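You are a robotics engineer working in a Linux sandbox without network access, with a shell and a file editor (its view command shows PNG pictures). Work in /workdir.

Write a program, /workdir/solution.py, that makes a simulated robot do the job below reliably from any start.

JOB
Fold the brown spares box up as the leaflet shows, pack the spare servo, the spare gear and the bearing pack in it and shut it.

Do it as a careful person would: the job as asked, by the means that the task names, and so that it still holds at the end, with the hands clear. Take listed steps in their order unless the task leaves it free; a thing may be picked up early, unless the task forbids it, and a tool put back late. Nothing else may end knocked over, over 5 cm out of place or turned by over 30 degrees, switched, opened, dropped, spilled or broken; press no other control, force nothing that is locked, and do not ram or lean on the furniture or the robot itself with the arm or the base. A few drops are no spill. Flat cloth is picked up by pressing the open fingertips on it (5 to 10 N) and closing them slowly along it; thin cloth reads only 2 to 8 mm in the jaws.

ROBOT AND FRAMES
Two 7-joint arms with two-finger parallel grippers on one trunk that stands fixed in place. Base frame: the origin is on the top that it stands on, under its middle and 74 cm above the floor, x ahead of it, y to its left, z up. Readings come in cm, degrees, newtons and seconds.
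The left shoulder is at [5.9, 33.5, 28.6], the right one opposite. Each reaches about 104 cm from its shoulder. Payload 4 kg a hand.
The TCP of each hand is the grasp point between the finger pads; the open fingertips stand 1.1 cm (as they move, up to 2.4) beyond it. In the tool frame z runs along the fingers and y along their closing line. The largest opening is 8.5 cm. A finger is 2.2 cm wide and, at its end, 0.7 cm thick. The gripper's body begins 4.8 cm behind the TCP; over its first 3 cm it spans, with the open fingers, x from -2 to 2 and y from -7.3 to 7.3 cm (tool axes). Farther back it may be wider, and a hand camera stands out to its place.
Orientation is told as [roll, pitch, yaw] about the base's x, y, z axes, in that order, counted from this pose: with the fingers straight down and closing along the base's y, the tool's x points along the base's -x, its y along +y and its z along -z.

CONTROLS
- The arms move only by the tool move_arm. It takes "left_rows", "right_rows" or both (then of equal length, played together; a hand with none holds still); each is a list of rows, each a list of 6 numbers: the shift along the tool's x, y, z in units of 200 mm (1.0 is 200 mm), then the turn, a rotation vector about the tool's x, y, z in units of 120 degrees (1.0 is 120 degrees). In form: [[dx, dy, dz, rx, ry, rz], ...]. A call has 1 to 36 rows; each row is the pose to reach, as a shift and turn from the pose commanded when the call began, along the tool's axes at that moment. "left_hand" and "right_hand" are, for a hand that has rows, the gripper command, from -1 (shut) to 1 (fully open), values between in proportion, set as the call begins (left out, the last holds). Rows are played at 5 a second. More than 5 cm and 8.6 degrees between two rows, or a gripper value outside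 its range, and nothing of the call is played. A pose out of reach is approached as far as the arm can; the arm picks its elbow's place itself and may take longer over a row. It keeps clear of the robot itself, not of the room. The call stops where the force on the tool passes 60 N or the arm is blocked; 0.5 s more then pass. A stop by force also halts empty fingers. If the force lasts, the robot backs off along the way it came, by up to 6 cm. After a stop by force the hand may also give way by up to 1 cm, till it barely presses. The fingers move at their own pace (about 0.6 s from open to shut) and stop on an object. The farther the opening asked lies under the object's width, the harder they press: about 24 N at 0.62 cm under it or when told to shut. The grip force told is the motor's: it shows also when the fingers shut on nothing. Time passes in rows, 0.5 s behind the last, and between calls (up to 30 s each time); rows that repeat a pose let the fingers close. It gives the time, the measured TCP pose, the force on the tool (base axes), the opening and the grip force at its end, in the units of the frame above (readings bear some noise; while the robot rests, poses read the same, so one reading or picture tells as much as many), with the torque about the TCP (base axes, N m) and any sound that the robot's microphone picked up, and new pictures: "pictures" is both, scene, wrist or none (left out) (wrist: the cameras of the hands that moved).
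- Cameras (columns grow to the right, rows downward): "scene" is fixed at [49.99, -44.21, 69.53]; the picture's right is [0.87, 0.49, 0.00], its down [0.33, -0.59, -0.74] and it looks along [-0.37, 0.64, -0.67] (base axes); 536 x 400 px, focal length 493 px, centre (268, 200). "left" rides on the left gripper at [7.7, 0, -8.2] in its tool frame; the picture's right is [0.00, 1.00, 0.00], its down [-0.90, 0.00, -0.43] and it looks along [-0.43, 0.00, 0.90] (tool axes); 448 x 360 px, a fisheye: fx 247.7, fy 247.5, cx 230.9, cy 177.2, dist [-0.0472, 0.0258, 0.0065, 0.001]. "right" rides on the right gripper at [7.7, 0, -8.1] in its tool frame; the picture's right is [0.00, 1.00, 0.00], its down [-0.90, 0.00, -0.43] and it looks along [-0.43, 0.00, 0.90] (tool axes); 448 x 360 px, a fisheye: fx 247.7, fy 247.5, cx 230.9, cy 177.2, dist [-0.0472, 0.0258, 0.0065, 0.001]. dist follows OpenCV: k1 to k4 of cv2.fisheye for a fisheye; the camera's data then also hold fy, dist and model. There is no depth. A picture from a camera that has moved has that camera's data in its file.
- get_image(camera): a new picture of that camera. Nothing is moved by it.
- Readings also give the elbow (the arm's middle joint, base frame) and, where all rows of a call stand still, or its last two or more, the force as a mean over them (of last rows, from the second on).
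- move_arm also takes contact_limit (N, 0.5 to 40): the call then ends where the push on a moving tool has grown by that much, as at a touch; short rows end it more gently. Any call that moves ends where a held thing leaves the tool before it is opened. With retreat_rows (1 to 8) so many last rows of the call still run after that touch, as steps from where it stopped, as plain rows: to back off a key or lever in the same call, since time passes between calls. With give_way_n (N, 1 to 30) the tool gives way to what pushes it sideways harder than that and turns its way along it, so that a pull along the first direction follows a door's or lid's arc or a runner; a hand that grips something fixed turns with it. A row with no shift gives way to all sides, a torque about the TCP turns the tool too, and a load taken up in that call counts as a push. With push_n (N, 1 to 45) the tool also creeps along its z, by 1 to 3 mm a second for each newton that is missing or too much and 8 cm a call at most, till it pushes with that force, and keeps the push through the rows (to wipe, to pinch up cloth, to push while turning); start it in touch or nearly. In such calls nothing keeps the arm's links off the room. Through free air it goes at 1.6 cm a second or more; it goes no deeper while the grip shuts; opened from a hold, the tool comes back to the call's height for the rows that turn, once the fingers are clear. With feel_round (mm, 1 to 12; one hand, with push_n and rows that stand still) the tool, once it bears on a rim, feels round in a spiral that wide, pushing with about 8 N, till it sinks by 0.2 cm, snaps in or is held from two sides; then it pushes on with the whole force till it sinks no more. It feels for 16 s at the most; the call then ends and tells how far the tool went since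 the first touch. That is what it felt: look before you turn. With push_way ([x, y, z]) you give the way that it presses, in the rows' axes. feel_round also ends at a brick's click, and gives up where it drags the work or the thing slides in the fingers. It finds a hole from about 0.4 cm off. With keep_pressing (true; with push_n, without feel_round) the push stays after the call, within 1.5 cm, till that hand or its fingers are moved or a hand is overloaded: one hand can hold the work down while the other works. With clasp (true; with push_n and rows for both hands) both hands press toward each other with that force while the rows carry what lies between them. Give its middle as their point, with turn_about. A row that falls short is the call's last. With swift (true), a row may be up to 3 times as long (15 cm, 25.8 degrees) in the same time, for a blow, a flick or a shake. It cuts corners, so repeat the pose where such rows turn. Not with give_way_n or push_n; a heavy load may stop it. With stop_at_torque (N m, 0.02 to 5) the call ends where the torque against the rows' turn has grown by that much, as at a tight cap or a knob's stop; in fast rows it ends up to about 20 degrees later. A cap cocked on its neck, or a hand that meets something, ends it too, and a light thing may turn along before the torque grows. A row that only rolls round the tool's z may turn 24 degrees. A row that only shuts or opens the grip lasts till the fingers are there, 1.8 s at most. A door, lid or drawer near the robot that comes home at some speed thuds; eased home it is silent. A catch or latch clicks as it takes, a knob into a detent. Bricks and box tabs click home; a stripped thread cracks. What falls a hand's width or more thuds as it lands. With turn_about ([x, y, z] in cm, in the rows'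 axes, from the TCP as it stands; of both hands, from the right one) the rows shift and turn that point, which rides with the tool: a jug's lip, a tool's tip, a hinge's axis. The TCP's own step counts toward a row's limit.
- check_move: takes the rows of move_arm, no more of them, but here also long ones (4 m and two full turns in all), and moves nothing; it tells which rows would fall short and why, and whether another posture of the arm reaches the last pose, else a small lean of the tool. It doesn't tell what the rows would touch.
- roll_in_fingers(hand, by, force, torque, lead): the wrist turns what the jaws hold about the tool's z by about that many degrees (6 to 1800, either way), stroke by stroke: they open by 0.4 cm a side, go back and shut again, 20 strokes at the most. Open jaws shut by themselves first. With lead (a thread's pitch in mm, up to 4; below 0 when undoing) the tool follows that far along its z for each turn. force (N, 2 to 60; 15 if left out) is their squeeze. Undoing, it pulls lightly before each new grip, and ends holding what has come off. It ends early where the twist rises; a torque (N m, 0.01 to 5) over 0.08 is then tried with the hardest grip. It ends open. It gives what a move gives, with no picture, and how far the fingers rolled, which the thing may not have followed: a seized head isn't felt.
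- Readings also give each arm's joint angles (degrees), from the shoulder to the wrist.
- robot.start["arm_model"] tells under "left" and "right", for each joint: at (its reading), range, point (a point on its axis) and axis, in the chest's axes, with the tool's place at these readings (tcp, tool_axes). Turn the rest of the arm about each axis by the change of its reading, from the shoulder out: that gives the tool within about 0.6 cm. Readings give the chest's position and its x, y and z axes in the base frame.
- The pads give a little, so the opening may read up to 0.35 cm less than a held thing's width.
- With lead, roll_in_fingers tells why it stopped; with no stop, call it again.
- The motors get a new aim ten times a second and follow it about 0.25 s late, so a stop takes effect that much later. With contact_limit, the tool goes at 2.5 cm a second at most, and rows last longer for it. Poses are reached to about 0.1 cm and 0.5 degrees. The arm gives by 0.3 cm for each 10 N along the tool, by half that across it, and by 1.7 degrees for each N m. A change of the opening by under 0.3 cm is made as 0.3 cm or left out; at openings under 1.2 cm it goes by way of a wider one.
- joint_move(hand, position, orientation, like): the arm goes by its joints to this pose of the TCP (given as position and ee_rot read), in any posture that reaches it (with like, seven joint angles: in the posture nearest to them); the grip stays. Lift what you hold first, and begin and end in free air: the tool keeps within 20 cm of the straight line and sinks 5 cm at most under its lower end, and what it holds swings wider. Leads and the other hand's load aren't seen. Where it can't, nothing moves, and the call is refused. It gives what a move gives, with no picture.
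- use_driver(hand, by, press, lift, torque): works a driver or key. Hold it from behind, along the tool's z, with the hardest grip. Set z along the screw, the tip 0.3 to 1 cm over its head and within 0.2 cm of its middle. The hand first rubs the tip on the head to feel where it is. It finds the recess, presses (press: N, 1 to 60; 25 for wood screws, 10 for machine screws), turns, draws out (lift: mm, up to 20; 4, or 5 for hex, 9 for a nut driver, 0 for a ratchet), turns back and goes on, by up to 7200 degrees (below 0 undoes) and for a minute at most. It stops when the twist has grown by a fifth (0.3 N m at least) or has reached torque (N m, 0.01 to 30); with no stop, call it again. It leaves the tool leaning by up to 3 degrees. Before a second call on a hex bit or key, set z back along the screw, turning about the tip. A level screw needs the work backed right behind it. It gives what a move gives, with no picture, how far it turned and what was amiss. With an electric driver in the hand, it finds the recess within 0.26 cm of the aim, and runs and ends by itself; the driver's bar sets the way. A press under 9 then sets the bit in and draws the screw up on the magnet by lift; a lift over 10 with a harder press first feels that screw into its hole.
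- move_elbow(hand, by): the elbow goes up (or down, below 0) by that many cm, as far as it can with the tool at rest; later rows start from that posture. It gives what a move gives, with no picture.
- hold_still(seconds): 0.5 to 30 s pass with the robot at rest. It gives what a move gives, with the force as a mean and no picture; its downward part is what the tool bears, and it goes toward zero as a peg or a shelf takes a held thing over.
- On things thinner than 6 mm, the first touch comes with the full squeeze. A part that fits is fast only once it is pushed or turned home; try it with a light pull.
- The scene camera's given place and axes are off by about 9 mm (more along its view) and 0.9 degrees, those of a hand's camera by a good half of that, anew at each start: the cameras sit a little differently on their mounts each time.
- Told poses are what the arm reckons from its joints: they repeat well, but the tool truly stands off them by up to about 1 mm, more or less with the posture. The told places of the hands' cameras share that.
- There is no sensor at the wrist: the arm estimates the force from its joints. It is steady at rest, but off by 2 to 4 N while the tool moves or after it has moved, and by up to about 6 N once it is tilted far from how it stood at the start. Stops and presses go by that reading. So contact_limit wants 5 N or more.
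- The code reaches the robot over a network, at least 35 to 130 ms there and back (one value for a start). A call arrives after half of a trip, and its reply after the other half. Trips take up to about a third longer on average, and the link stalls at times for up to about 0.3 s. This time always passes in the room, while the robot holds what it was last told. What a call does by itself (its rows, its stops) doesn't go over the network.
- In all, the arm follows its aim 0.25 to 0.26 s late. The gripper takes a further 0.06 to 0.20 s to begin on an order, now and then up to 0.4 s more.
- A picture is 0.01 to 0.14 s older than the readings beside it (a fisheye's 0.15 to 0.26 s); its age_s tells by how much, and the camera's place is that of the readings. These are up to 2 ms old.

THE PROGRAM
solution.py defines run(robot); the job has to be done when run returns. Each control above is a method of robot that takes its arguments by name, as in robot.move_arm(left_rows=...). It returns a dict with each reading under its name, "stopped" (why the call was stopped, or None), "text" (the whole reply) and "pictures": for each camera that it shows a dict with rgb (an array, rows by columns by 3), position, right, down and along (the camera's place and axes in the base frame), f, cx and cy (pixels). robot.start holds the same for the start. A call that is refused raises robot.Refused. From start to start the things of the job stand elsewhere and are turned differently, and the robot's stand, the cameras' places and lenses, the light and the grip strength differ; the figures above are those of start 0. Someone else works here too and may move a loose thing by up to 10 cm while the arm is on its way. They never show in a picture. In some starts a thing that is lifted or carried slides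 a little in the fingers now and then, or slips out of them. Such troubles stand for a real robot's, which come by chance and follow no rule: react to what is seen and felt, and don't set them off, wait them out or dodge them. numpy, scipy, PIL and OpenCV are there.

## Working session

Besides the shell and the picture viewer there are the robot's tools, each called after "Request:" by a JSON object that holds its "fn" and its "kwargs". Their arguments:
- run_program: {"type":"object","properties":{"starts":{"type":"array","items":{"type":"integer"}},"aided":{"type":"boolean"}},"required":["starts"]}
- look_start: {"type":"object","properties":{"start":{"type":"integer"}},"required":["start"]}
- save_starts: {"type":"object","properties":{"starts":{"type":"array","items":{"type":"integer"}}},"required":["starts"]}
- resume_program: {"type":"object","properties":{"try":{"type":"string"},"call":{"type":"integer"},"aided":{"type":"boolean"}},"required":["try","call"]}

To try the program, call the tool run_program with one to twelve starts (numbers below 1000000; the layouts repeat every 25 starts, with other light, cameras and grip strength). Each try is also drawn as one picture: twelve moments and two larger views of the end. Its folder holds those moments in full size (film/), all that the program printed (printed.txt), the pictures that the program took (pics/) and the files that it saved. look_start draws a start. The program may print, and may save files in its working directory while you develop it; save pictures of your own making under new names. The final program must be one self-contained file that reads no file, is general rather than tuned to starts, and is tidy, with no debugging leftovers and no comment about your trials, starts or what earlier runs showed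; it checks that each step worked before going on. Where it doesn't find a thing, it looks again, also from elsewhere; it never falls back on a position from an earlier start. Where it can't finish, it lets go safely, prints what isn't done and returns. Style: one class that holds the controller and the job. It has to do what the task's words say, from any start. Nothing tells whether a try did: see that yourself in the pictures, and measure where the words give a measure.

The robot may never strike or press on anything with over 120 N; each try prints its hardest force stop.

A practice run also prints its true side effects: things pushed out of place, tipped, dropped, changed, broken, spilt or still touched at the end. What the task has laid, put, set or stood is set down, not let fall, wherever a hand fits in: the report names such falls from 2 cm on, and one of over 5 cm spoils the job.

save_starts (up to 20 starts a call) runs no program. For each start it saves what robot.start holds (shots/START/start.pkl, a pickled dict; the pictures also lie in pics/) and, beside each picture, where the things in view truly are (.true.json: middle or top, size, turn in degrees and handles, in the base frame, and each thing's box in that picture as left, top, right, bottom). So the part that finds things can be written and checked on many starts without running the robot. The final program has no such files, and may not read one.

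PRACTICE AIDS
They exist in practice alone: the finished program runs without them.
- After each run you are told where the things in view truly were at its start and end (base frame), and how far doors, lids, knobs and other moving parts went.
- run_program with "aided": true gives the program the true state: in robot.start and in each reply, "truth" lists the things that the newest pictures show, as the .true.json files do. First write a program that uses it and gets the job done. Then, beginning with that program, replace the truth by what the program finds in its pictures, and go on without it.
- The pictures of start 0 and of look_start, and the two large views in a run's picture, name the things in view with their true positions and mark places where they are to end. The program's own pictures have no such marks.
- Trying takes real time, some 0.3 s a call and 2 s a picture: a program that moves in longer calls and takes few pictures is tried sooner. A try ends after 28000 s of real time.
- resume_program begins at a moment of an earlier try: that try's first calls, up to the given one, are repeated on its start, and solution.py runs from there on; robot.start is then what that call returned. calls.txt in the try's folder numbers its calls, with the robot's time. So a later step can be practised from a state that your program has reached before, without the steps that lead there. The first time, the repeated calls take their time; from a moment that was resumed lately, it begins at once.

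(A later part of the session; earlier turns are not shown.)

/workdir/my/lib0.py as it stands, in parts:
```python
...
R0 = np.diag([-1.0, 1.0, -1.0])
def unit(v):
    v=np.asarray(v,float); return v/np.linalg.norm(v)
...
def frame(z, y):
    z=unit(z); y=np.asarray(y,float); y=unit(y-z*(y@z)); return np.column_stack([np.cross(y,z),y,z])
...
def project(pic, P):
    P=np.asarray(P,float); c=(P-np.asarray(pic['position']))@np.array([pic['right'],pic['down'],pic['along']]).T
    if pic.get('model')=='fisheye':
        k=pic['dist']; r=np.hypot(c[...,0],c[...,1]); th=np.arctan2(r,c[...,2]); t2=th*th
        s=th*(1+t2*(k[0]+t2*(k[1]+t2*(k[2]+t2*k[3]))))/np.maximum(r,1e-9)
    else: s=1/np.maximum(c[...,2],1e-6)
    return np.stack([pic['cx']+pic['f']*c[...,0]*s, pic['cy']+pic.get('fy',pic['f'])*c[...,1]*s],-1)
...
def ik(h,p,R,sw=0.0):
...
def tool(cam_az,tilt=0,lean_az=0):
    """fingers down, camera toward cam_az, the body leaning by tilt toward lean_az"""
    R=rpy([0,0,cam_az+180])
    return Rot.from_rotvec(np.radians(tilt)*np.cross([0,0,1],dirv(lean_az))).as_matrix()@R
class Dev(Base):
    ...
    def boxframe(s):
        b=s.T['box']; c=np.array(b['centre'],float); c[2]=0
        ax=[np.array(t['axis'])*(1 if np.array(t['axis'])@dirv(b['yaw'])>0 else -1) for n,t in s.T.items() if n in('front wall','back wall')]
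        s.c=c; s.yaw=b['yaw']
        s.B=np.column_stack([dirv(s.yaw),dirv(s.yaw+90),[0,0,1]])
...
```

View /workdir/my/m.png

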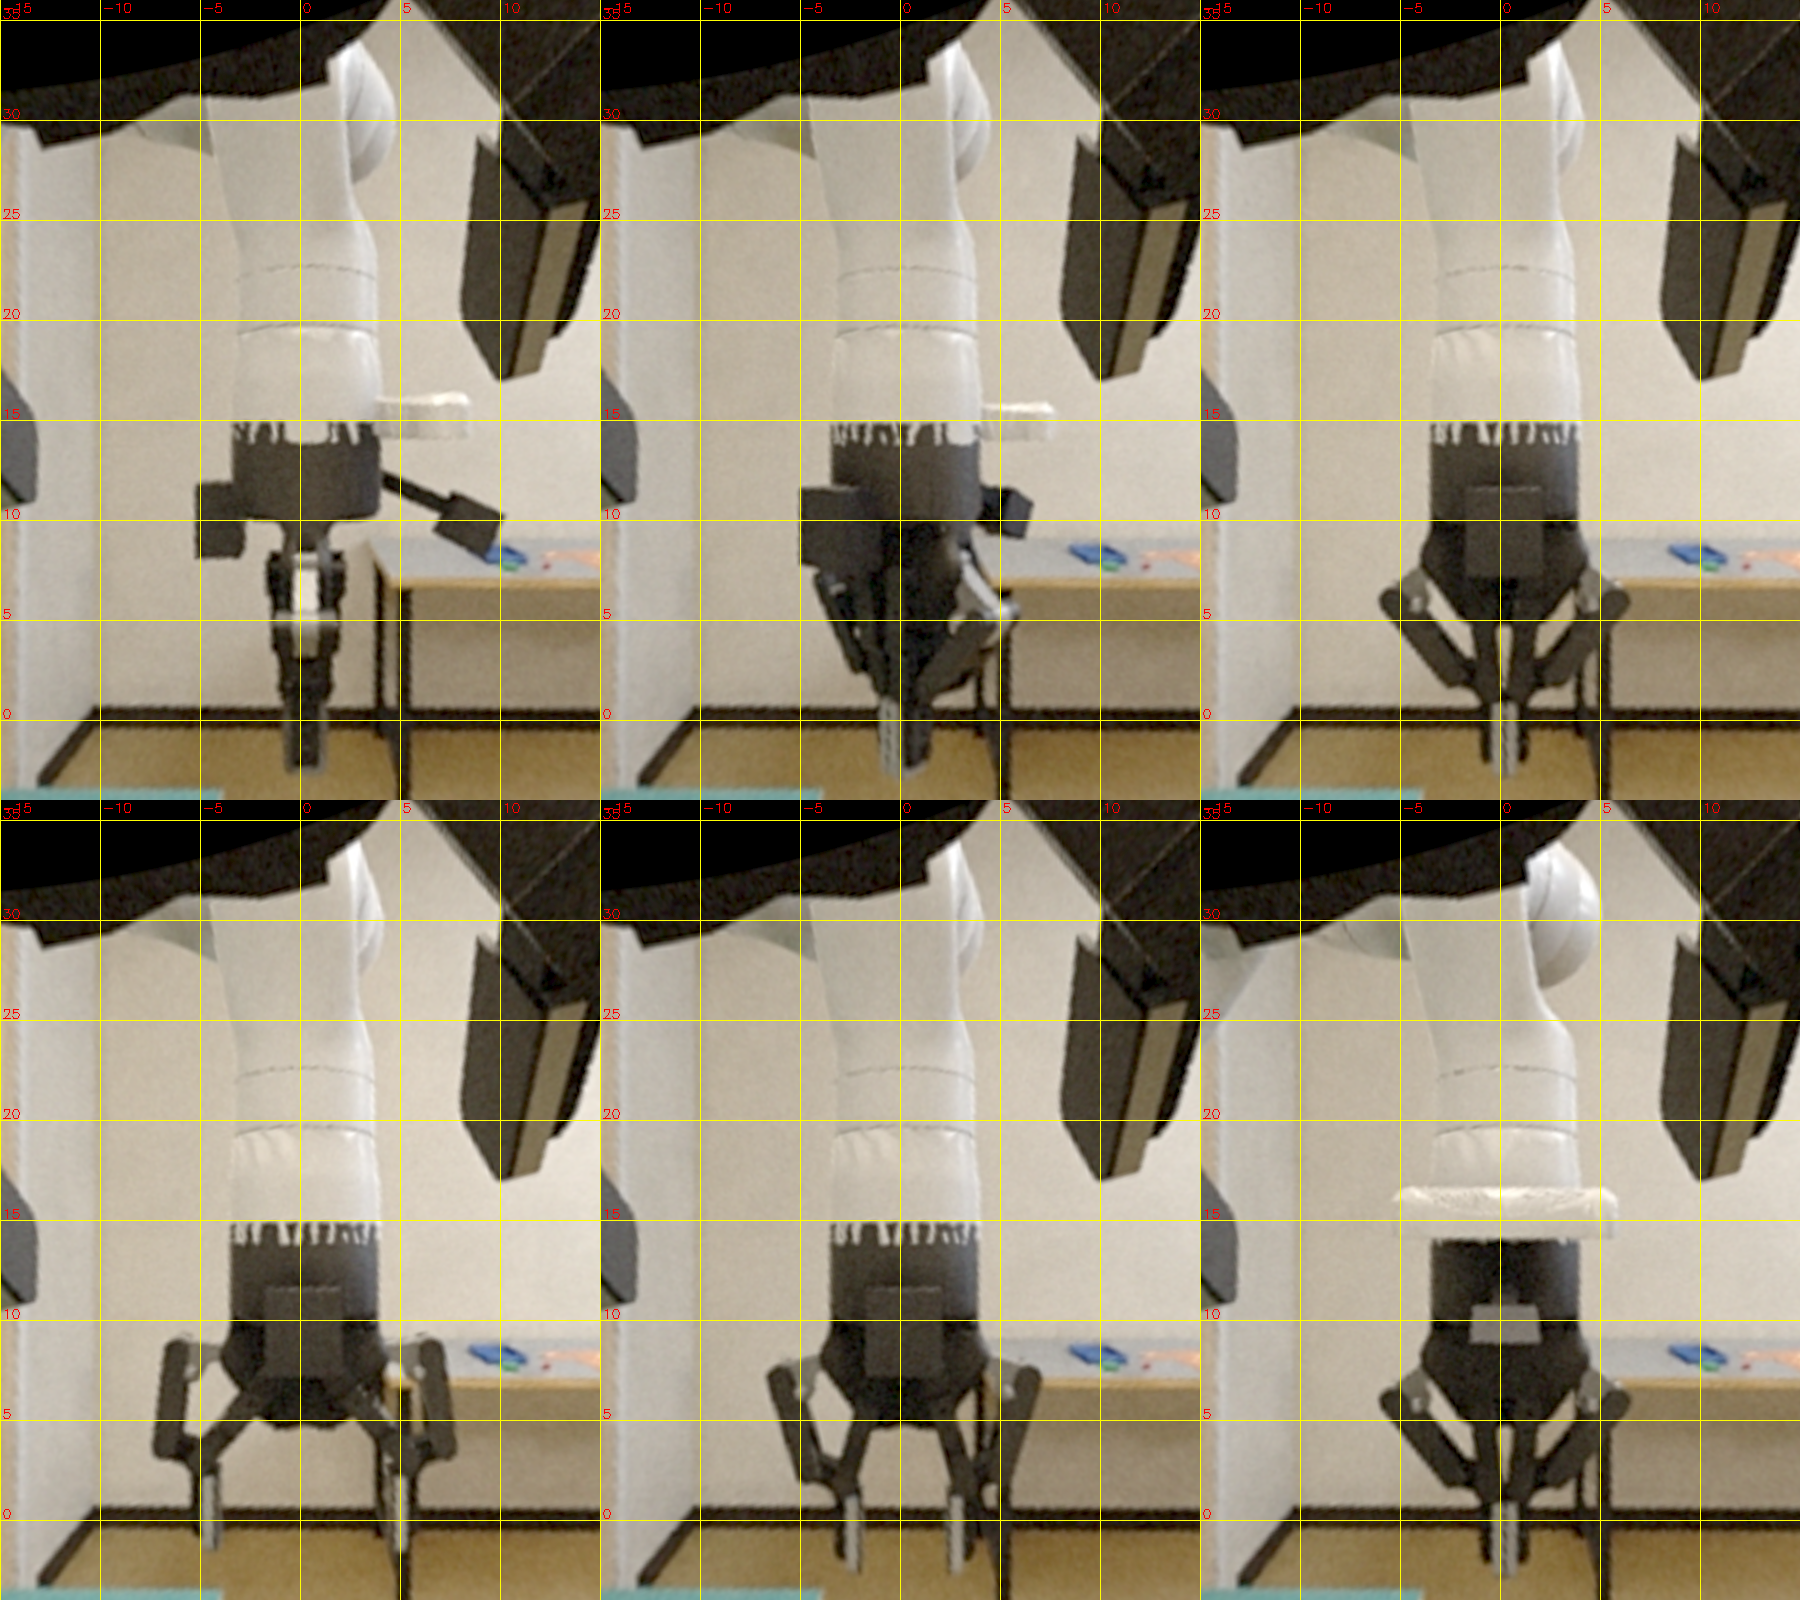

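View /workdir/my/m2.png

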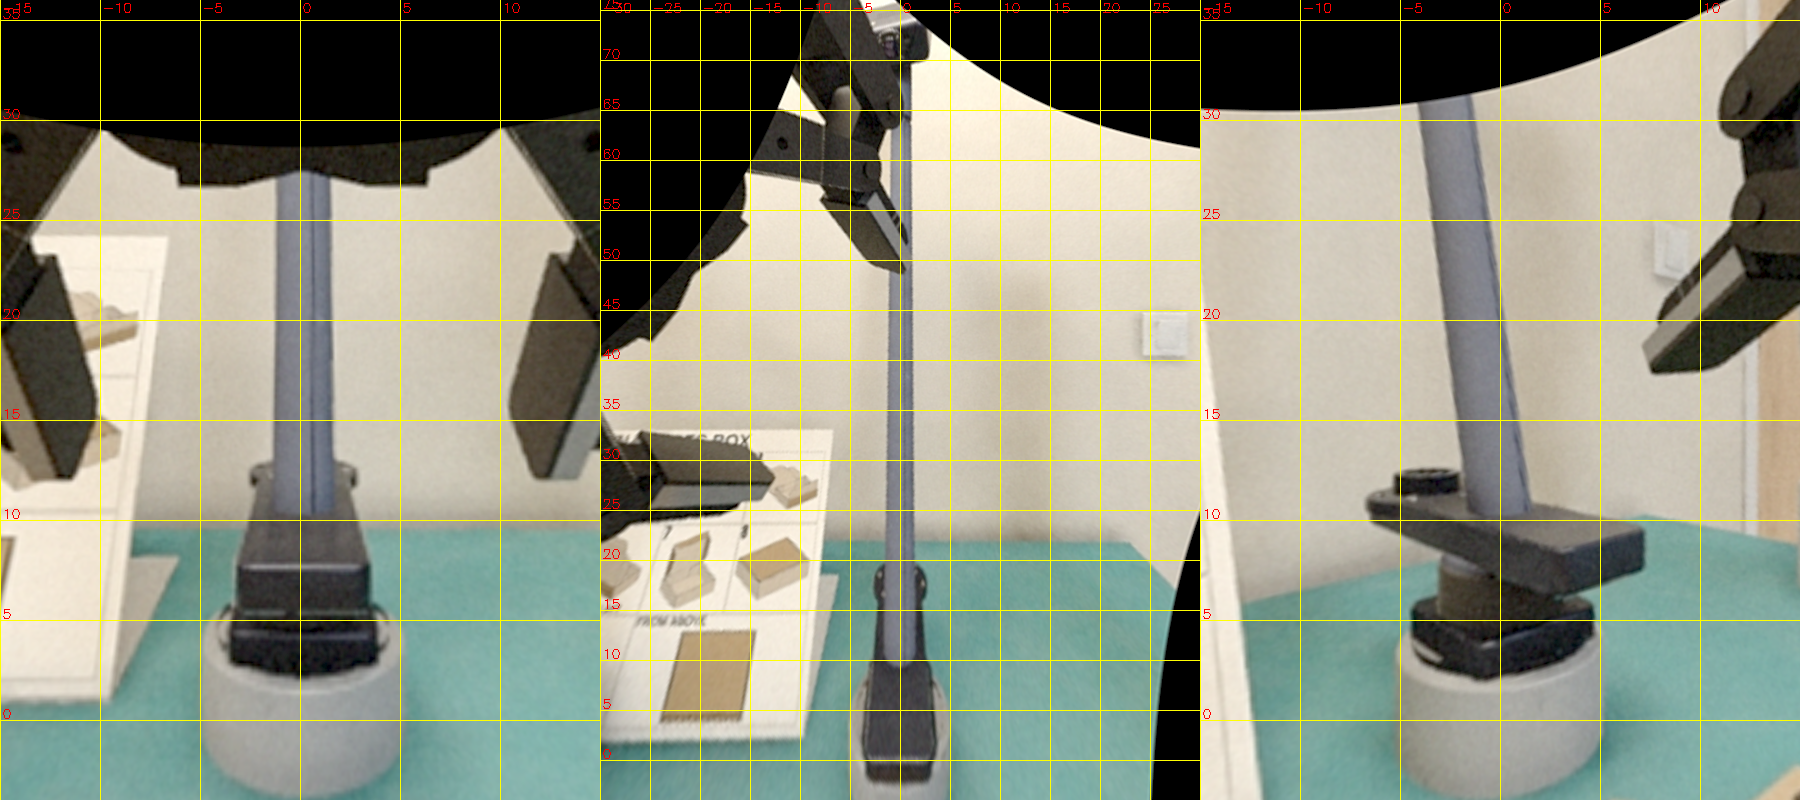

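```bash
mkdir -p /workdir/src; cd /workdir; cat > src/a_geom.py <<'E'
"""Fold the spares box, pack the servo, the gear and the bearing pack in it, and shut it.

Lengths are in cm, angles in degrees, forces in newtons.  The box frame has its origin under the
middle of the box's floor, x toward the right side wall, y toward the lid and z up.
"""
import cv2
import numpy as np
from scipy.optimize import least_squares
from scipy.spatial.transform import Rotation

HANDS = ("left", "right")
OTHER = {"left": "right", "right": "left"}
X, Y, Z = np.eye(3)

# ------------------------------------------------------------------------------------ the robot
TOOL_DOWN = np.diag([-1.0, 1.0, -1.0])
SHOULDER = {"left": np.array([6.0, 33.0, 28.58]), "right": np.array([6.0, -33.0, 28.58])}
UPPER_ARM, FOREARM, WRIST = 42.08, 31.43, 30.95
# The arm is planned with its elbow upright, which leaves six joints.
JOINT_LOW = np.array([-150.0, -40.0, 8.0, -130.0, 10.0, -165.0])
JOINT_HIGH = np.array([150.0, 120.0, 143.0, 130.0, 114.0, 165.0])
JOINT_SIGN = {"left": np.array([-1, 1, 1, 1, 1, 1]), "right": np.array([1, 1, 1, -1, 1, -1])}
TIP = 2.38                                  # shut fingertips, beyond the TCP
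LENS = np.array([7.7, 0.0, -8.15])          # the hand camera in the tool frame
LENS_AXES = np.array([[0.0, 1.0, 0.0], [-0.902, 0.0, -0.431], [-0.431, 0.0, 0.902]])
# The fixed parts of the robot, as capsules: one end, the other end, radius.
POSTS = [((6, 33, 0), (6, 33, 29), 5.2), ((6, -33, 0), (6, -33, 29), 5.2), ((0, 0, 0), (0, 0, 3), 5.3),
         ((-7, 0, 9.5), (5.5, 0, 9.5), 3.0), ((0, 0, 10), (-13, 0, 80), 2.0)]
FINGER_BALLS, HAND_BALLS = 4, 26            # how many of an arm's balls are fingers, and hand

# -------------------------------------------------------------------------------------- the box
CARD = 0.3


def _mirrored(outline):
    return outline + [(-x, y) for x, y in outline[::-1]]


def _panels():
    """The flat blank: name -> (parent, a point of the crease, outward direction, outline)."""
    panels = {
        "floor": (None, None, None, _mirrored([(9.65, -7.65), (9.65, 7.65)])),
        "front wall": ("floor", (0, -7.65), -Y, _mirrored([(9.8, -12.46), (9.8, -7.65)])),
        "wall top": ("front wall", (0, -12.46), -Y, _mirrored([(9.8, -13.09), (9.8, -12.46)])),
        "inner wall": ("wall top", (0, -13.09), -Y, _mirrored([(9.1, -17.7), (9.45, -13.09)])),
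        "back wall": ("floor", (0, 7.65), Y, _mirrored([(9.8, 7.65), (9.8, 12.47)])),
        "lid": ("back wall", (0, 12.47), Y, _mirrored([(9.35, 12.47), (9.35, 26.79)])),
        "lid flap": ("lid", (0, 26.79), Y, _mirrored([(8.8, 26.79), (7.65, 30.7)])),
    }
    for side, s in (("right", 1), ("left", -1)):
        for name, parent, crease, outward, outline in (
                ("side", "floor", (9.65, 0), s * X, [(9.65, -7.33), (14.45, -7.33), (14.45, 7.33), (9.65, 7.33)]),
                ("front ear", side + " side", (12, -7.33), -Y,
                 [(10, -13.3), (13.3, -13.3), (14.3, -11.4), (14.3, -7.33), (10, -7.33)]),
                ("back ear", side + " side", (12, 7.33), Y,
                 [(10, 7.33), (14.3, 7.33), (14.3, 10.8), (13.4, 12.85), (10, 12.85)]),
                ("lid wing", "lid", (9.2, 20), s * X,
                 [(9.2, 13.0), (10.8, 13.4), (12.1, 14.4), (12.95, 15.7), (13.25, 17.3), (13.25, 24.5), (9.2, 26.0)])):
            panels[f"{side} {name}"] = (parent, (s * crease[0], crease[1]), outward,
                                        [(s * x, y) for x, y in outline[::s]])
    return panels


PANELS = _panels()


# ------------------------------------------------------------------------------------- geometry
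def unit(v):
    v = np.asarray(v, float)
    return v / np.maximum(np.linalg.norm(v, axis=-1, keepdims=True), 1e-12)


def wrap(angle):
    return (angle + 180.0) % 360.0 - 180.0


def heading(azimuth):
    a = np.radians(azimuth)
    return np.stack([np.cos(a), np.sin(a), np.zeros_like(a)], -1)


def azimuth_of(v):
    return np.degrees(np.arctan2(v[..., 1], v[..., 0]))


def spin(axis, angle):
    """Rotation matrices about unit axes; both arguments broadcast."""
    vector = np.asarray(axis, float) * np.radians(np.asarray(angle, float))[..., None]
    return Rotation.from_rotvec(vector.reshape(-1, 3)).as_matrix().reshape(vector.shape[:-1] + (3, 3))


def tool_turn(camera, tilt=0.0, lean=0.0):
    """Fingers down, the camera toward one azimuth, the wrist leaning by tilt toward another."""
    return spin(heading(np.asarray(lean) + 90.0), tilt) @ spin(Z, np.asarray(camera) + 180.0) @ TOOL_DOWN


def to_world(pose, points):
    """Box-frame points in the base frame; pose is (x, y, yaw)."""
    return np.asarray(points, float) @ spin(Z, pose[2]).T + [pose[0], pose[1], 0.0]


def to_local(pose, points):
    return (np.asarray(points, float) - [pose[0], pose[1], 0.0]) @ spin(Z, pose[2])


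def fold(angles):
    """Each panel's (rotation, shift) from the flat blank into the box frame."""
    placed = {}
    for name, (parent, crease, outward, _) in PANELS.items():
        if parent is None:
            placed[name] = (np.eye(3), np.zeros(3))
            continue
        rot, shift = placed[parent]
        a = np.radians(angles.get(name, 0.0))
        turn = (np.eye(3) + np.sin(a) * (np.outer(Z, outward) - np.outer(outward, Z))
                + (np.cos(a) - 1) * (np.outer(Z, Z) + np.outer(outward, outward)))
        pivot = np.array([*crease, CARD / 2])
        placed[name] = (rot @ turn, rot @ (pivot - turn @ pivot) + shift)
    return placed


def on_panel(angles, name, x, y, z=CARD / 2):
    """Where a point of the flat blank lies in the box frame."""
    rot, shift = fold(angles)[name]
    return rot @ [x, y, z] + shift


def card_distance(points, angles, names=None):
    """Distance from box-frame points to the nearest panel."""
    best = np.full(points.shape[:-1], np.inf)
    for name, (rot, shift) in fold(angles).items():
        if names is None or name in names:
            outline = np.array(PANELS[name][3])
            low, high = np.append(outline.min(0), 0.0), np.append(outline.max(0), CARD)
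            flat = (points - shift) @ rot
            best = np.minimum(best, np.linalg.norm(flat - np.clip(flat, low, high), axis=-1))
    return best


def segment_distance(points, a, b):
    a, b = np.asarray(a, float), np.asarray(b, float)
    t = np.clip((points - a) @ (b - a) / ((b - a) @ (b - a)), 0.0, 1.0)
    return np.linalg.norm(points - a - t[..., None] * (b - a), axis=-1)


def arm_joints(hand, position, turn):
    """Inverse kinematics; broadcasts over poses."""
    d = position - WRIST * turn[..., 2] - SHOULDER[hand]
    span = np.linalg.norm(d, axis=-1)
    lift = np.arccos(np.clip((UPPER_ARM ** 2 + span ** 2 - FOREARM ** 2) / (2 * UPPER_ARM * span), -1, 1))
    bend = np.arccos(np.clip((span ** 2 - UPPER_ARM ** 2 - FOREARM ** 2) / (2 * UPPER_ARM * FOREARM), -1, 1))
    swing = np.arctan2(d[..., 1], d[..., 0])
    pitch = np.arccos(d[..., 2] / span) - lift
    forearm = spin(Z, np.degrees(swing)) @ spin(Y, np.degrees(pitch + bend))
    m = np.swapaxes(forearm, -1, -2) @ turn
    return np.degrees(np.stack([swing, pitch, bend, np.arctan2(m[..., 1, 2], m[..., 0, 2]),
                                np.arccos(np.clip(m[..., 2, 2], -1, 1)),
                                np.arctan2(-m[..., 2, 1], m[..., 2, 0])], -1))


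def elbow_place(hand, joints):
    pitch = np.radians(joints[..., 1:2])
    return SHOULDER[hand] + UPPER_ARM * (heading(joints[..., 0]) * np.sin(pitch) + Z * np.cos(pitch))


def arm_pose(hand, joints):
    """Forward kinematics; broadcasts over joint sets."""
    forearm = spin(Z, joints[..., 0]) @ spin(Y, joints[..., 1] + joints[..., 2])
    turn = forearm @ spin(Z, joints[..., 3]) @ spin(Y, joints[..., 4]) @ spin(Z, joints[..., 5] + 180.0)
    return elbow_place(hand, joints) + FOREARM * forearm[..., 2] + WRIST * turn[..., 2], turn


def joint_room(joints):
    return np.minimum(joints - JOINT_LOW, JOINT_HIGH - joints).min(-1)


def tip_length(opening):
    return float(np.interp(opening, [0, 2.1, 4.2, 6.4, 8.5], [TIP, 2.40, 2.21, 1.79, 1.07]))


def hand_balls(position, turn, opening=0.0):
    """The hand as balls, fingers first: centres and radii."""
    half, tip, part = opening / 2, tip_length(opening), opening / 8.5
    pairs = [(half + 0.3, tip - 1.1, 1.1), (half + 0.3, tip - 2.9, 1.15), (half + 1.4, tip - 4.9, 1.5),
             (3.2 + 3.2 * part, -4.0 - 1.6 * part, 1.5), (5.0 + 1.4 * part, -5.9 - 2.2 * part, 1.6),
             (1.0 + 1.6 * part, -5.2, 1.9), (2.0, -7.6, 2.7)]
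    balls = [(0, s * y, z, r) for y, z, r in pairs for s in (1, -1)]
    balls += [(-4, 0, -10, 2.6), (8.3, 0, -9.8, 2.2), (5.3, 0, -11.5, 1.3),
              (6.3, 2.8, -15.2, 2.3), (6.3, -2.8, -15.2, 2.3), (6.3, 0, -15.2, 2.3),
              (0, 0, -12, 4.1), (0, 0, -15.5, 4.1), (0, 0, -19, 4.1), (0, 0, -23, 4.3), (0, 0, -27, 4.7),
              (0, 0, -WRIST, 5.5)]
    balls = np.array(balls, float)
    return position[..., None, :] + balls[:, :3] @ np.swapaxes(turn, -1, -2), balls[:, 3]


def arm_balls(hand, position, turn, opening=0.0, elbow=None):
    """The hand, the forearm and the upper arm as balls."""
    centres, radii = hand_balls(position, turn, opening)
    if elbow is None:
        elbow = elbow_place(hand, arm_joints(hand, position, turn))
    wrist, elbow = centres[..., -1:, :], elbow[..., None, :]
    fore = wrist + np.linspace(0.2, 1, 5)[:, None] * (elbow - wrist)
    upper = elbow + np.linspace(0.16, 0.64, 4)[:, None] * (SHOULDER[hand] - elbow)
    return np.concatenate([centres, fore, upper], -2), np.concatenate([radii, [4.8] * 4, [6.0], [5.2] * 4])


def ball_gap(a, b):
    """The least gap between two sets of balls; leading axes broadcast."""
    d = np.linalg.norm(a[0][..., :, None, :] - b[0][..., None, :, :], axis=-1)
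    return (d - a[1][:, None] - b[1]).min((-1, -2))
E
python - <<'E'
exec(open('/workdir/src/a_geom.py').read())
p=np.array([52,10,22.]); R=tool_turn(0)
q=arm_joints('left',p,R); print(q, arm_pose('left',q))
p=np.array([21.8,-4.5,20.]); R=tool_turn(0,20,127)
q=arm_joints('left',p,R); print(q*JOINT_SIGN['left'], np.abs(arm_pose('left',q)[1]-R).max())
exec(open('/workdir/my/lib0.py').read().replace('def unit','def unit0'))
print(ik('left',p,R),ik('right',p,R),arm_joints('right',p,R)*JOINT_SIGN['right'], np.abs(tool(0,20,127)-R).max())
print(hand_balls(p,R)[0].shape, arm_balls('left',p,R)[0].shape)
a={k:90 for k in PANELS}
for n in PANELS: print(n,np.round([on_panel(a,n,*xy) for xy in PANELS[n][3]],2).tolist())
E
cat shots/10/pics/000_scene.true.json | head -c 1500
```

```text
[-26.56505118  31.75232598  79.53776702   0.          68.709907
 -26.56505118] (array([52., 10., 22.]), array([[ 1.00000000e+00, -1.79128377e-16, -3.13166237e-16],
       [-1.86007809e-16, -1.00000000e+00,  1.76738669e-16],
       [-3.13223695e-16, -1.56611848e-16, -1.00000000e+00]]))
[ 72.01454738   9.74913598 122.09906639  12.95874672  29.79612427
 -82.23626603] 3.226585665316861e-16
[ 72.01454738   9.74913598   0.         122.09906639  12.95874672
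  29.79612427 -82.23626603] [ 75.68540892  18.5673207    0.         109.51604688  17.03195473
  65.71083461 -84.61708827] [ 75.68540892  18.5673207  109.51604688  17.03195473  65.71083461
 -84.61708827] 5.551115123125783e-17
(26, 3) (35, 3)
floor [[9.65, -7.65, 0.15], [9.65, 7.65, 0.15], [-9.65, 7.65, 0.15], [-9.65, -7.65, 0.15]]
front wall [[9.8, -7.65, 4.96], [9.8, -7.65, 0.15], [-9.8, -7.65, 0.15], [-9.8, -7.65, 4.96]]
wall top [[9.8, -7.02, 4.96], [9.8, -7.65, 4.96], [-9.8, -7.65, 4.96], [-9.8, -7.02, 4.96]]
inner wall [[9.1, -7.02, 0.35], [9.45, -7.02, 4.96], [-9.45, -7.02, 4.96], [-9.1, -7.02, 0.35]]
back wall [[9.8, 7.65, 0.15], [9.8, 7.65, 4.97], [-9.8, 7.65, 4.97], [-9.8, 7.65, 0.15]]
lid [[9.35, 7.65, 4.97], [9.35, -6.67, 4.97], [-9.35, -6.67, 4.97], [-9.35, 7.65, 4.97]]
lid flap [[8.8, -6.67, 4.97], [7.65, -6.67, 1.06], [-7.65, -6.67, 1.06], [-8.8, -6.67, 4.97]]
right side [[9.65, -7.33, 0.15], [9.65, -7.33, 4.95], [9.65, 7.33, 4.95], [9.65, 7.33, 0.15]]
right front ear [[3.68, -7.33, 0.5], [3.68, -7.33, 3.8], [5.58, -7.33, 4.8], [9.65, -7.33, 4.8], [9.65, -7.33, 0.5]]
right back ear [[9.65, 7.33, 0.5], [9.65, 7.33, 4.8], [6.18, 7.33, 4.8], [4.13, 7.33, 3.9], [4.13, 7.33, 0.5]]
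right lid wing [[9.2, 7.12, 4.97], [9.2, 6.72, 3.37], [9.2, 5.72, 2.07], [9.2, 4.42, 1.22], [9.2, 2.82, 0.92], [9.2, -4.38, 0.92], [9.2, -5.88, 4.97]]
left side [[-9.65, 7.33, 0.15], [-9.65, 7.33, 4.95], [-9.65, -7.33, 4.95], [-9.65, -7.33, 0.15]]
left front ear [[-9.65, -7.33, 0.5], [-9.65, -7.33, 4.8], [-5.58, -7.33, 4.8], [-3.68, -7.33, 3.8], [-3.68, -7.33, 0.5]]
left back ear [[-4.13, 7.33, 0.5], [-4.13, 7.33, 3.9], [-6.18, 7.33, 4.8], [-9.65, 7.33, 4.8], [-9.65, 7.33, 0.5]]
left lid wing [[-9.2, -5.88, 4.97], [-9.2, -4.38, 0.92], [-9.2, 2.82, 0.92], [-9.2, 4.42, 1.22], [-9.2, 5.72, 2.07], [-9.2, 6.72, 3.37], [-9.2, 7.12, 4.97]]
{"time_s": 0.0, "things": [{"name": "brown spares box", "centre": [5.9, -13.8, 0.2], "size": [19.3, 15.3, 0.3], "yaw": -178.0, "tilt": 0, "foot_top_z": [0.0, 0.3], "box": [220, 199, 317, 240]}, {"name": "spare servo", "centre": [0.0, 17.6, 1.0], "size": [5.4, 4.2, 2.0], "yaw": 65.0, "tilt": 0, "foot_top_z": [0.0, 2.0], "box": [216, 323, 245, 353]}, {"name": "spare gear", "centre": [9.7, 23.5, 1.0], "size": [5.1, 5.1, 2.0], "yaw": 166.0, "tilt": 0, "foot_top_z": [0.0, 2.0], "box": [169, 332, 184, 358]}, {"name": "bearing pack", "centre": [20.2, -61.3, 1.1], "size": [5.6, 4.0, 2.1], "yaw": -19.0, "tilt": 0, "foot_top_z": [0.0, 2.1], "box": [277, 119, 282, 128]}, {"name": "box leaflet", "centre": [39.0, -23.3, 13.3], "size": [42.0, 19.3, 26.5], "yaw": -107.0, "tilt": 0, "foot_top_z": [0.0, 26.5], "box": [100, 56, 251, 227]}, {"name": "brown spares box left side", "centre": [18.0, -13.5, 0.2], "moves": "turns", "axis": [0.03, -1.0, 0.0], "pivot": [15.5, -13.5, 0.2], "now": 0.0, "shut_open": [90.0, 0.0], "box": [202, 195, 245, 237]}, {"name": "brown spares box left front ear", "centre": [17.6, -3.2, 0.2], "handles": [[16.6, -1.0, 0.2]], "moves": "turns",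 "axis": [1.0, 0.03, 0.0], "pivot": [17.8, -6.1, 0.2], "now": -0.0, "shut_open": [90.0, 0.0], "box": [194, 231, 219, 253]}, {"name": "brown spares box left back ear", "centre": [18.3, -23.5, 0.2], "handles": [[17.4, -25.5, 0.2]], "moves": "turns", "axis": [-1.0, -0.03, 0.0], "pivot": [18.3, -20.8, 0.2], "now": 0.0, "shut_open": [90
```

```bash
cd /workdir; python - <<'E'
exec(open('/workdir/src/a_geom.py').read())
import json,glob
H={}
for s in range(25):
    T={}
    for f in glob.glob(f'shots/{s}/pics/*.true.json'):
        for t in json.load(open(f))['things']: T[t['name']]=t
    b=T['brown spares box']; pose=(*b['centre'][:2],b['yaw'])
    for n,t in T.items():
        for h in t.get('handles',[]): H.setdefault(n,[]).append(to_local(pose,h))
    l=T.get('box leaflet'); print(s,l and (l['centre'],l['yaw']),pose,[n for n in T if 'brown' not in n and n not in('spare servo','spare gear','bearing pack','box leaflet')])
for n in H: print(n,np.round(np.mean(H[n],0),1),len(H[n]))
E
```

```text
0 None (15.9, 13.5, 9.0) []
1 ([46.6, -17.8, 13.3], -85.0) (15.4, -15.1, 167.0) []
2 ([43.7, 15.2, 13.3], -103.0) (16.3, 16.0, 176.0) []
3 None (16.5, 6.3, -8.0) []
4 None (24.6, -30.2, -15.0) []
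5 ([50.0, -18.7, 13.3], -93.0) (20.2, -8.5, 166.0) []
6 ([43.7, -11.5, 13.3], -75.0) (8.8, -17.6, 168.0) []
7 None (13.7, 17.5, -6.0) []
8 None (25.0, 13.7, 1.0) []
9 None (26.1, -26.3, -20.0) []
10 ([39.0, -23.3, 13.3], -107.0) (5.9, -13.8, -178.0) []
11 ([43.5, 1.6, 13.3], -103.0) (8.7, 15.9, -171.0) []
12 None (23.5, -25.2, 12.0) []
13 None (13.6, 16.5, -3.0) []
14 ([31.5, 2.3, 13.3], -155.0) (26.5, 35.7, 123.0) []
15 None (17.2, -12.7, 21.0) []
16 ([31.6, -3.4, 13.3], -150.0) (27.2, 38.5, 151.0) []
17 None (24.3, -27.3, -21.0) []
18 ([44.4, -25.4, 13.3], -98.0) (17.4, -12.8, 167.0) []
19 None (12.1, 14.6, -4.0) []
20 ([41.5, -22.0, 13.3], -103.0) (12.4, -15.0, 177.0) []
21 None (19.6, -4.7, -14.0) []
22 None (25.5, -21.3, 12.0) []
23 ([41.9, 5.5, 13.3], -88.0) (10.7, 16.8, -165.0) []
24 None (21.9, -30.2, 3.0) []
brown spares box right front ear [ 11.6 -12.5   0.2] 18
brown spares box right back ear [11.6 12.1  0.2] 15
brown spares box inner wall [ -0.  -17.1   0.2] 20
brown spares box right lid wing [12.4 21.   0.2] 15
brown spares box lid flap [-0.  30.   0.2] 13
brown spares box left front ear [-11.1 -12.5   0.2] 12
brown spares box left lid wing [-12.4  21.    0.2] 14
brown spares box left back ear [-11.1  12.1   0.2] 16
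```

```bash
cd /workdir; python - <<'E'
s=open('src/a_geom.py').read()
old=s[s.index("def card_distance"):s.index("def segment_distance")]
new='''def card_distance(points, angles):
    """Distance from box-frame points to the nearest panel that stands off the table."""
    best = np.full(points.shape[:-1], 99.0)
    for name, (rot, shift) in fold(angles).items():
        outline = np.array(PANELS[name][3])
        if (outline @ rot[2, :2] + shift[2]).max() > 1.0:
            low, high = np.append(outline.min(0), 0.0), np.append(outline.max(0), CARD)
            flat = (points - shift) @ rot
            best = np.minimum(best, np.linalg.norm(flat - np.clip(flat, low, high), axis=-1))
    return best


'''
s=s.replace(old,new)
open('src/a_geom.py','w').write(s)
E
cat > src/c_ctrl.py <<'E'


class Unfinished(Exception):
    """A step that could not be done."""


class BoxPacker:
    """The controller of both arms, what is known of the table, and the job."""

    def __init__(self, robot):
        self.robot = robot
        self.reading = robot.start
        self.position, self.turn = {}, {}       # the poses last commanded
        for hand in HANDS:
            self.resync(hand)
        self.pose = None                        # the box: x, y, yaw
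        self.angles = {}                        # its creases
        self.items = {}                         # name -> x, y, yaw
        self.leaflet = None                     # x, y, yaw
        self.table = None
        self.plans = {}
        self.sounds = []
        self.random = np.random.default_rng(0)

    # ---------------------------------------------------------------------------- moving a hand
    def measured(self, hand):
        turn = Rotation.from_euler("xyz", self.reading[hand + "_ee_rot"], degrees=True).as_matrix()
        return np.array(self.reading[hand + "_position"], float), turn @ TOOL_DOWN

    def resync(self, hand):
        self.position[hand], self.turn[hand] = self.measured(hand)

    def opening(self, hand):
        return float(self.reading[hand + "_opening"])

    def force(self, hand):
        return np.array(self.reading[hand + "_wrist_force"], float)

    def wait(self, seconds):
        self.reading = self.robot.hold_still(seconds=seconds)

    def play(self, hand, poses, opening=None, **options):
        """Run the hand through poses.  Returns why it stopped early, or None."""
        poses = list(poses)
        if opening is not None:
            options[hand + "_hand"] = float(np.clip(opening / 4.25 - 1.0, -1.0, 1.0))
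        while poses:
            batch, start, turn = poses[:36], self.position[hand], self.turn[hand]
            rows = [[*(turn.T @ (p - start) / 20.0), *(Rotation.from_matrix(turn.T @ r).as_rotvec(degrees=True) / 120.0)]
                    for p, r in batch]
            self.reading = self.robot.move_arm(**{hand + "_rows": np.array(rows).tolist()}, **options)
            stopped = self.reading["stopped"]
            self.log(hand, batch)
            if stopped or "out of reach" in self.reading["text"]:
                self.resync(hand)
                return stopped or "out of reach"
            self.position[hand], self.turn[hand] = batch[-1]
            poses = poses[36:]
        return None

    def line(self, start, end, step=4.0):
        """Poses along a straight line between two poses, without the first."""
        twist = Rotation.from_matrix(start[1].T @ end[1]).as_rotvec()
        count = int(max(1, np.ceil(np.linalg.norm(end[0] - start[0]) / step),
                        np.ceil(np.degrees(np.linalg.norm(twist)) / 7.5)))
        return [(start[0] + (end[0] - start[0]) * t, start[1] @ Rotation.from_rotvec(twist * t).as_matrix())
                for t in np.arange(1, count + 1) / count]

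    def follow(self, hand, places, turn=None, step=4.0, **options):
        """Move through places in straight lines."""
        last = (self.position[hand], self.turn[hand])
        poses = []
        for place in places:
            poses += self.line(last, (np.asarray(place, float), last[1] if turn is None else turn), step)
            last = poses[-1]
        return self.play(hand, poses, **options)

    def shift(self, hand, by, **options):
        return self.follow(hand, [self.position[hand] + by], **options)

    def grip(self, hand, opening):
        self.play(hand, [(self.position[hand], self.turn[hand])] * 4, opening=opening)

    def touch(self, hand, by, limit=5.0, step=0.15):
        """Move until something is felt.  Returns whether it was."""
        return bool(self.shift(hand, np.asarray(by, float), step=step, contact_limit=limit))

    def press(self, hand, force):
        """Press down and keep pressing while the other hand works."""
        self.play(hand, [(self.position[hand], self.turn[hand])] * 8, push_n=force,
                  push_way=(self.turn[hand].T @ -Z).tolist(), keep_pressing=True)
        self.resync(hand)

    def lift_off(self, hand, height=8.0):
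        """End a press and rise."""
        for _ in range(3):
            if not self.shift(hand, 2.0 * Z, step=0.5):
                break
        self.resync(hand)
        self.shift(hand, height * Z)

    # ------------------------------------------------------------------------------- clearances
    def room_gap(self, balls, items=True):
        """How far an arm's balls keep from the table, the robot's posts, the leaflet and the items."""
        centres, radii = balls
        gap = centres[..., 2] + 1.0
        gap[..., :FINGER_BALLS] = 99.0
        for a, b, radius in POSTS:
            gap = np.minimum(gap, segment_distance(centres, a, b) - radius)
        if self.leaflet is not None:
            gap = np.minimum(gap, leaflet_distance(self.leaflet, centres))
        for x, y, _ in self.items.values() if items else ():
            gap = np.minimum(gap, np.linalg.norm(centres - [x, y, 0.5], axis=-1) - 3.3)
        return (gap - radii).min(-1)

    def standing_balls(self, hand):
        return arm_balls(hand, *self.measured(hand), self.opening(hand), np.array(self.reading[hand + "_elbow"]))

    def free_gap(self, hand, position, turn, opening):
        """How far an arm in free air keeps from everything, the box and the other arm included."""
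        balls = arm_balls(hand, position, turn, opening)
        gap = np.minimum(self.room_gap(balls), ball_gap(balls, self.standing_balls(OTHER[hand])))
        gap = np.minimum(gap, (balls[0][..., 2] - balls[1]).min(-1) - 0.5)
        if self.pose is not None:
            gap = np.minimum(gap, (card_distance(to_local(self.pose, balls[0]), self.angles) - balls[1]).min(-1))
        return gap

    def route(self, hand, start, goal, opening):
        """Joint sets from start to goal that keep clear, by way of raised places if need be."""
        def sweep(a, b):
            ends = arm_pose(hand, np.array([a, b]))[0]
            count = int(max(np.abs(b - a).sum() / 6, np.linalg.norm(ends[1] - ends[0]) / 1.5)) + 2
            return np.linspace(a, b, count)

        def slack(joints):
            places, turns = arm_pose(hand, joints)
            near = np.linalg.norm(places[:, None] - ends, axis=-1) + np.abs(joints[:, None] - [start, goal]).max(-1) / 8
            wanted = np.minimum(3.0, (end_gaps - 0.4 + 0.15 * near).min(-1))
            return (self.free_gap(hand, places, turns, opening) - wanted).min()

        ends, end_turns = arm_pose(hand, np.array([start, goal]))
        end_gaps = self.free_gap(hand, ends, end_turns, opening)
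        for attempt in range(300):
            vias = []
            if attempt:
                spread = 0.0 if attempt < 4 else min(25.0, 0.4 * attempt)
                rise = 6.0 * attempt if attempt < 4 else self.random.uniform(0, 30)
                places = ends + rise * Z + self.random.normal(0, 1, (2, 3)) * [spread, spread, 0]
                vias = arm_joints(hand, places, end_turns)
                vias[:, 3:] += self.random.normal(0, spread, (2, 3))
                vias = list(np.clip(vias, JOINT_LOW, JOINT_HIGH))
            stops = [start, *vias, goal]
            joints = np.concatenate([sweep(a, b) for a, b in zip(stops, stops[1:])])
            if slack(joints) >= 0:
                return joints
        return None

    def posture(self, hand):
        """The arm's six planned joints as they read, and how far its elbow is swung aside."""
        angles = np.array(self.reading[hand + "_joint angles"], float)
        return np.delete(angles, 2) * JOINT_SIGN[hand], angles[2]

    def settle_posture(self, hand, position, turn):
        like = np.insert(arm_joints(hand, position, turn) * JOINT_SIGN[hand], 2, 0.0)
        orientation = Rotation.from_matrix(turn @ TOOL_DOWN.T).as_euler("xyz", degrees=True)
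        try:
            self.reading = self.robot.joint_move(hand=hand, position=position.tolist(),
                                                 orientation=orientation.tolist(), like=like.tolist())
        except self.robot.Refused:
            return False
        self.resync(hand)
        return True

    def travel(self, hand, position, turn, opening=None):
        """Go through free air to a pose."""
        position = np.asarray(position, float)
        start = arm_joints(hand, self.position[hand], self.turn[hand])
        width = self.opening(hand) if opening is None else max(opening, self.opening(hand))
        joints = self.route(hand, start, arm_joints(hand, position, turn), width)
        if joints is None:
            raise Unfinished(f"the {hand} arm finds no clear way")
        poses = [(self.position[hand], self.turn[hand])]
        dense = list(zip(*arm_pose(hand, joints))) + [(position, turn)]
        for here, ahead in zip(dense, dense[1:] + [None]):
            if ahead is None or len(self.line(poses[-1], ahead, 4.5)) > 1:
                poses += self.line(poses[-1], here, 4.5)
        stopped = self.play(hand, poses[1:], opening=opening)
        if stopped:
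            raise Unfinished(f"the {hand} arm was stopped on its way ({stopped})")
E
cat >> src/a_geom.py <<'E'


def leaflet_distance(pose, points):
    """Distance to the leaflet's stand, a tent whose face looks along its -y."""
    p = np.abs(to_local(pose, points))
    return np.maximum(np.maximum(p[..., 0] - 21.0, p[..., 2] - 26.5), (p[..., 1] - 9.65) * 0.94 + p[..., 2] * 0.34)
E
python - <<'E'
import pickle,cv2,json,glob,numpy as np
exec(open('/workdir/my/lib0.py').read())
exec(open('/workdir/src/a_geom.py').read())
ims=[]
for s in (10,6,14,16,2,23):
    d=pickle.load(open(f'/workdir/shots/{s}/start.pkl','rb'))
    T={}
    for f in glob.glob(f'/workdir/shots/{s}/pics/*.true.json'):
        for t in json.load(open(f))['things']: T[t['name']]=t
    l=T['box leaflet']; pose=(*l['centre'][:2],l['yaw'])
    pic=d['pictures']['scene']; im=cv2.resize(pic['rgb'][...,::-1],None,fx=1.15,fy=1.15).copy()
    for sx in(-21,21):
        P=to_world(pose,[[sx,-9.65,0],[sx,9.65,0],[sx,9.65,26.5],[sx,-9.65,26.5]]); uv=project(pic,P)*1.15
        cv2.polylines(im,[uv.astype(np.int32)],True,(0,0,255),1); cv2.circle(im,tuple(uv[0].astype(int)),4,(0,255,255),-1)
    ims.append(im)
cv2.imwrite('/workdir/my/m.png',np.vstack([np.hstack(ims[:3]),np.hstack(ims[3:])]))
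E
```

```text
(no output)
```

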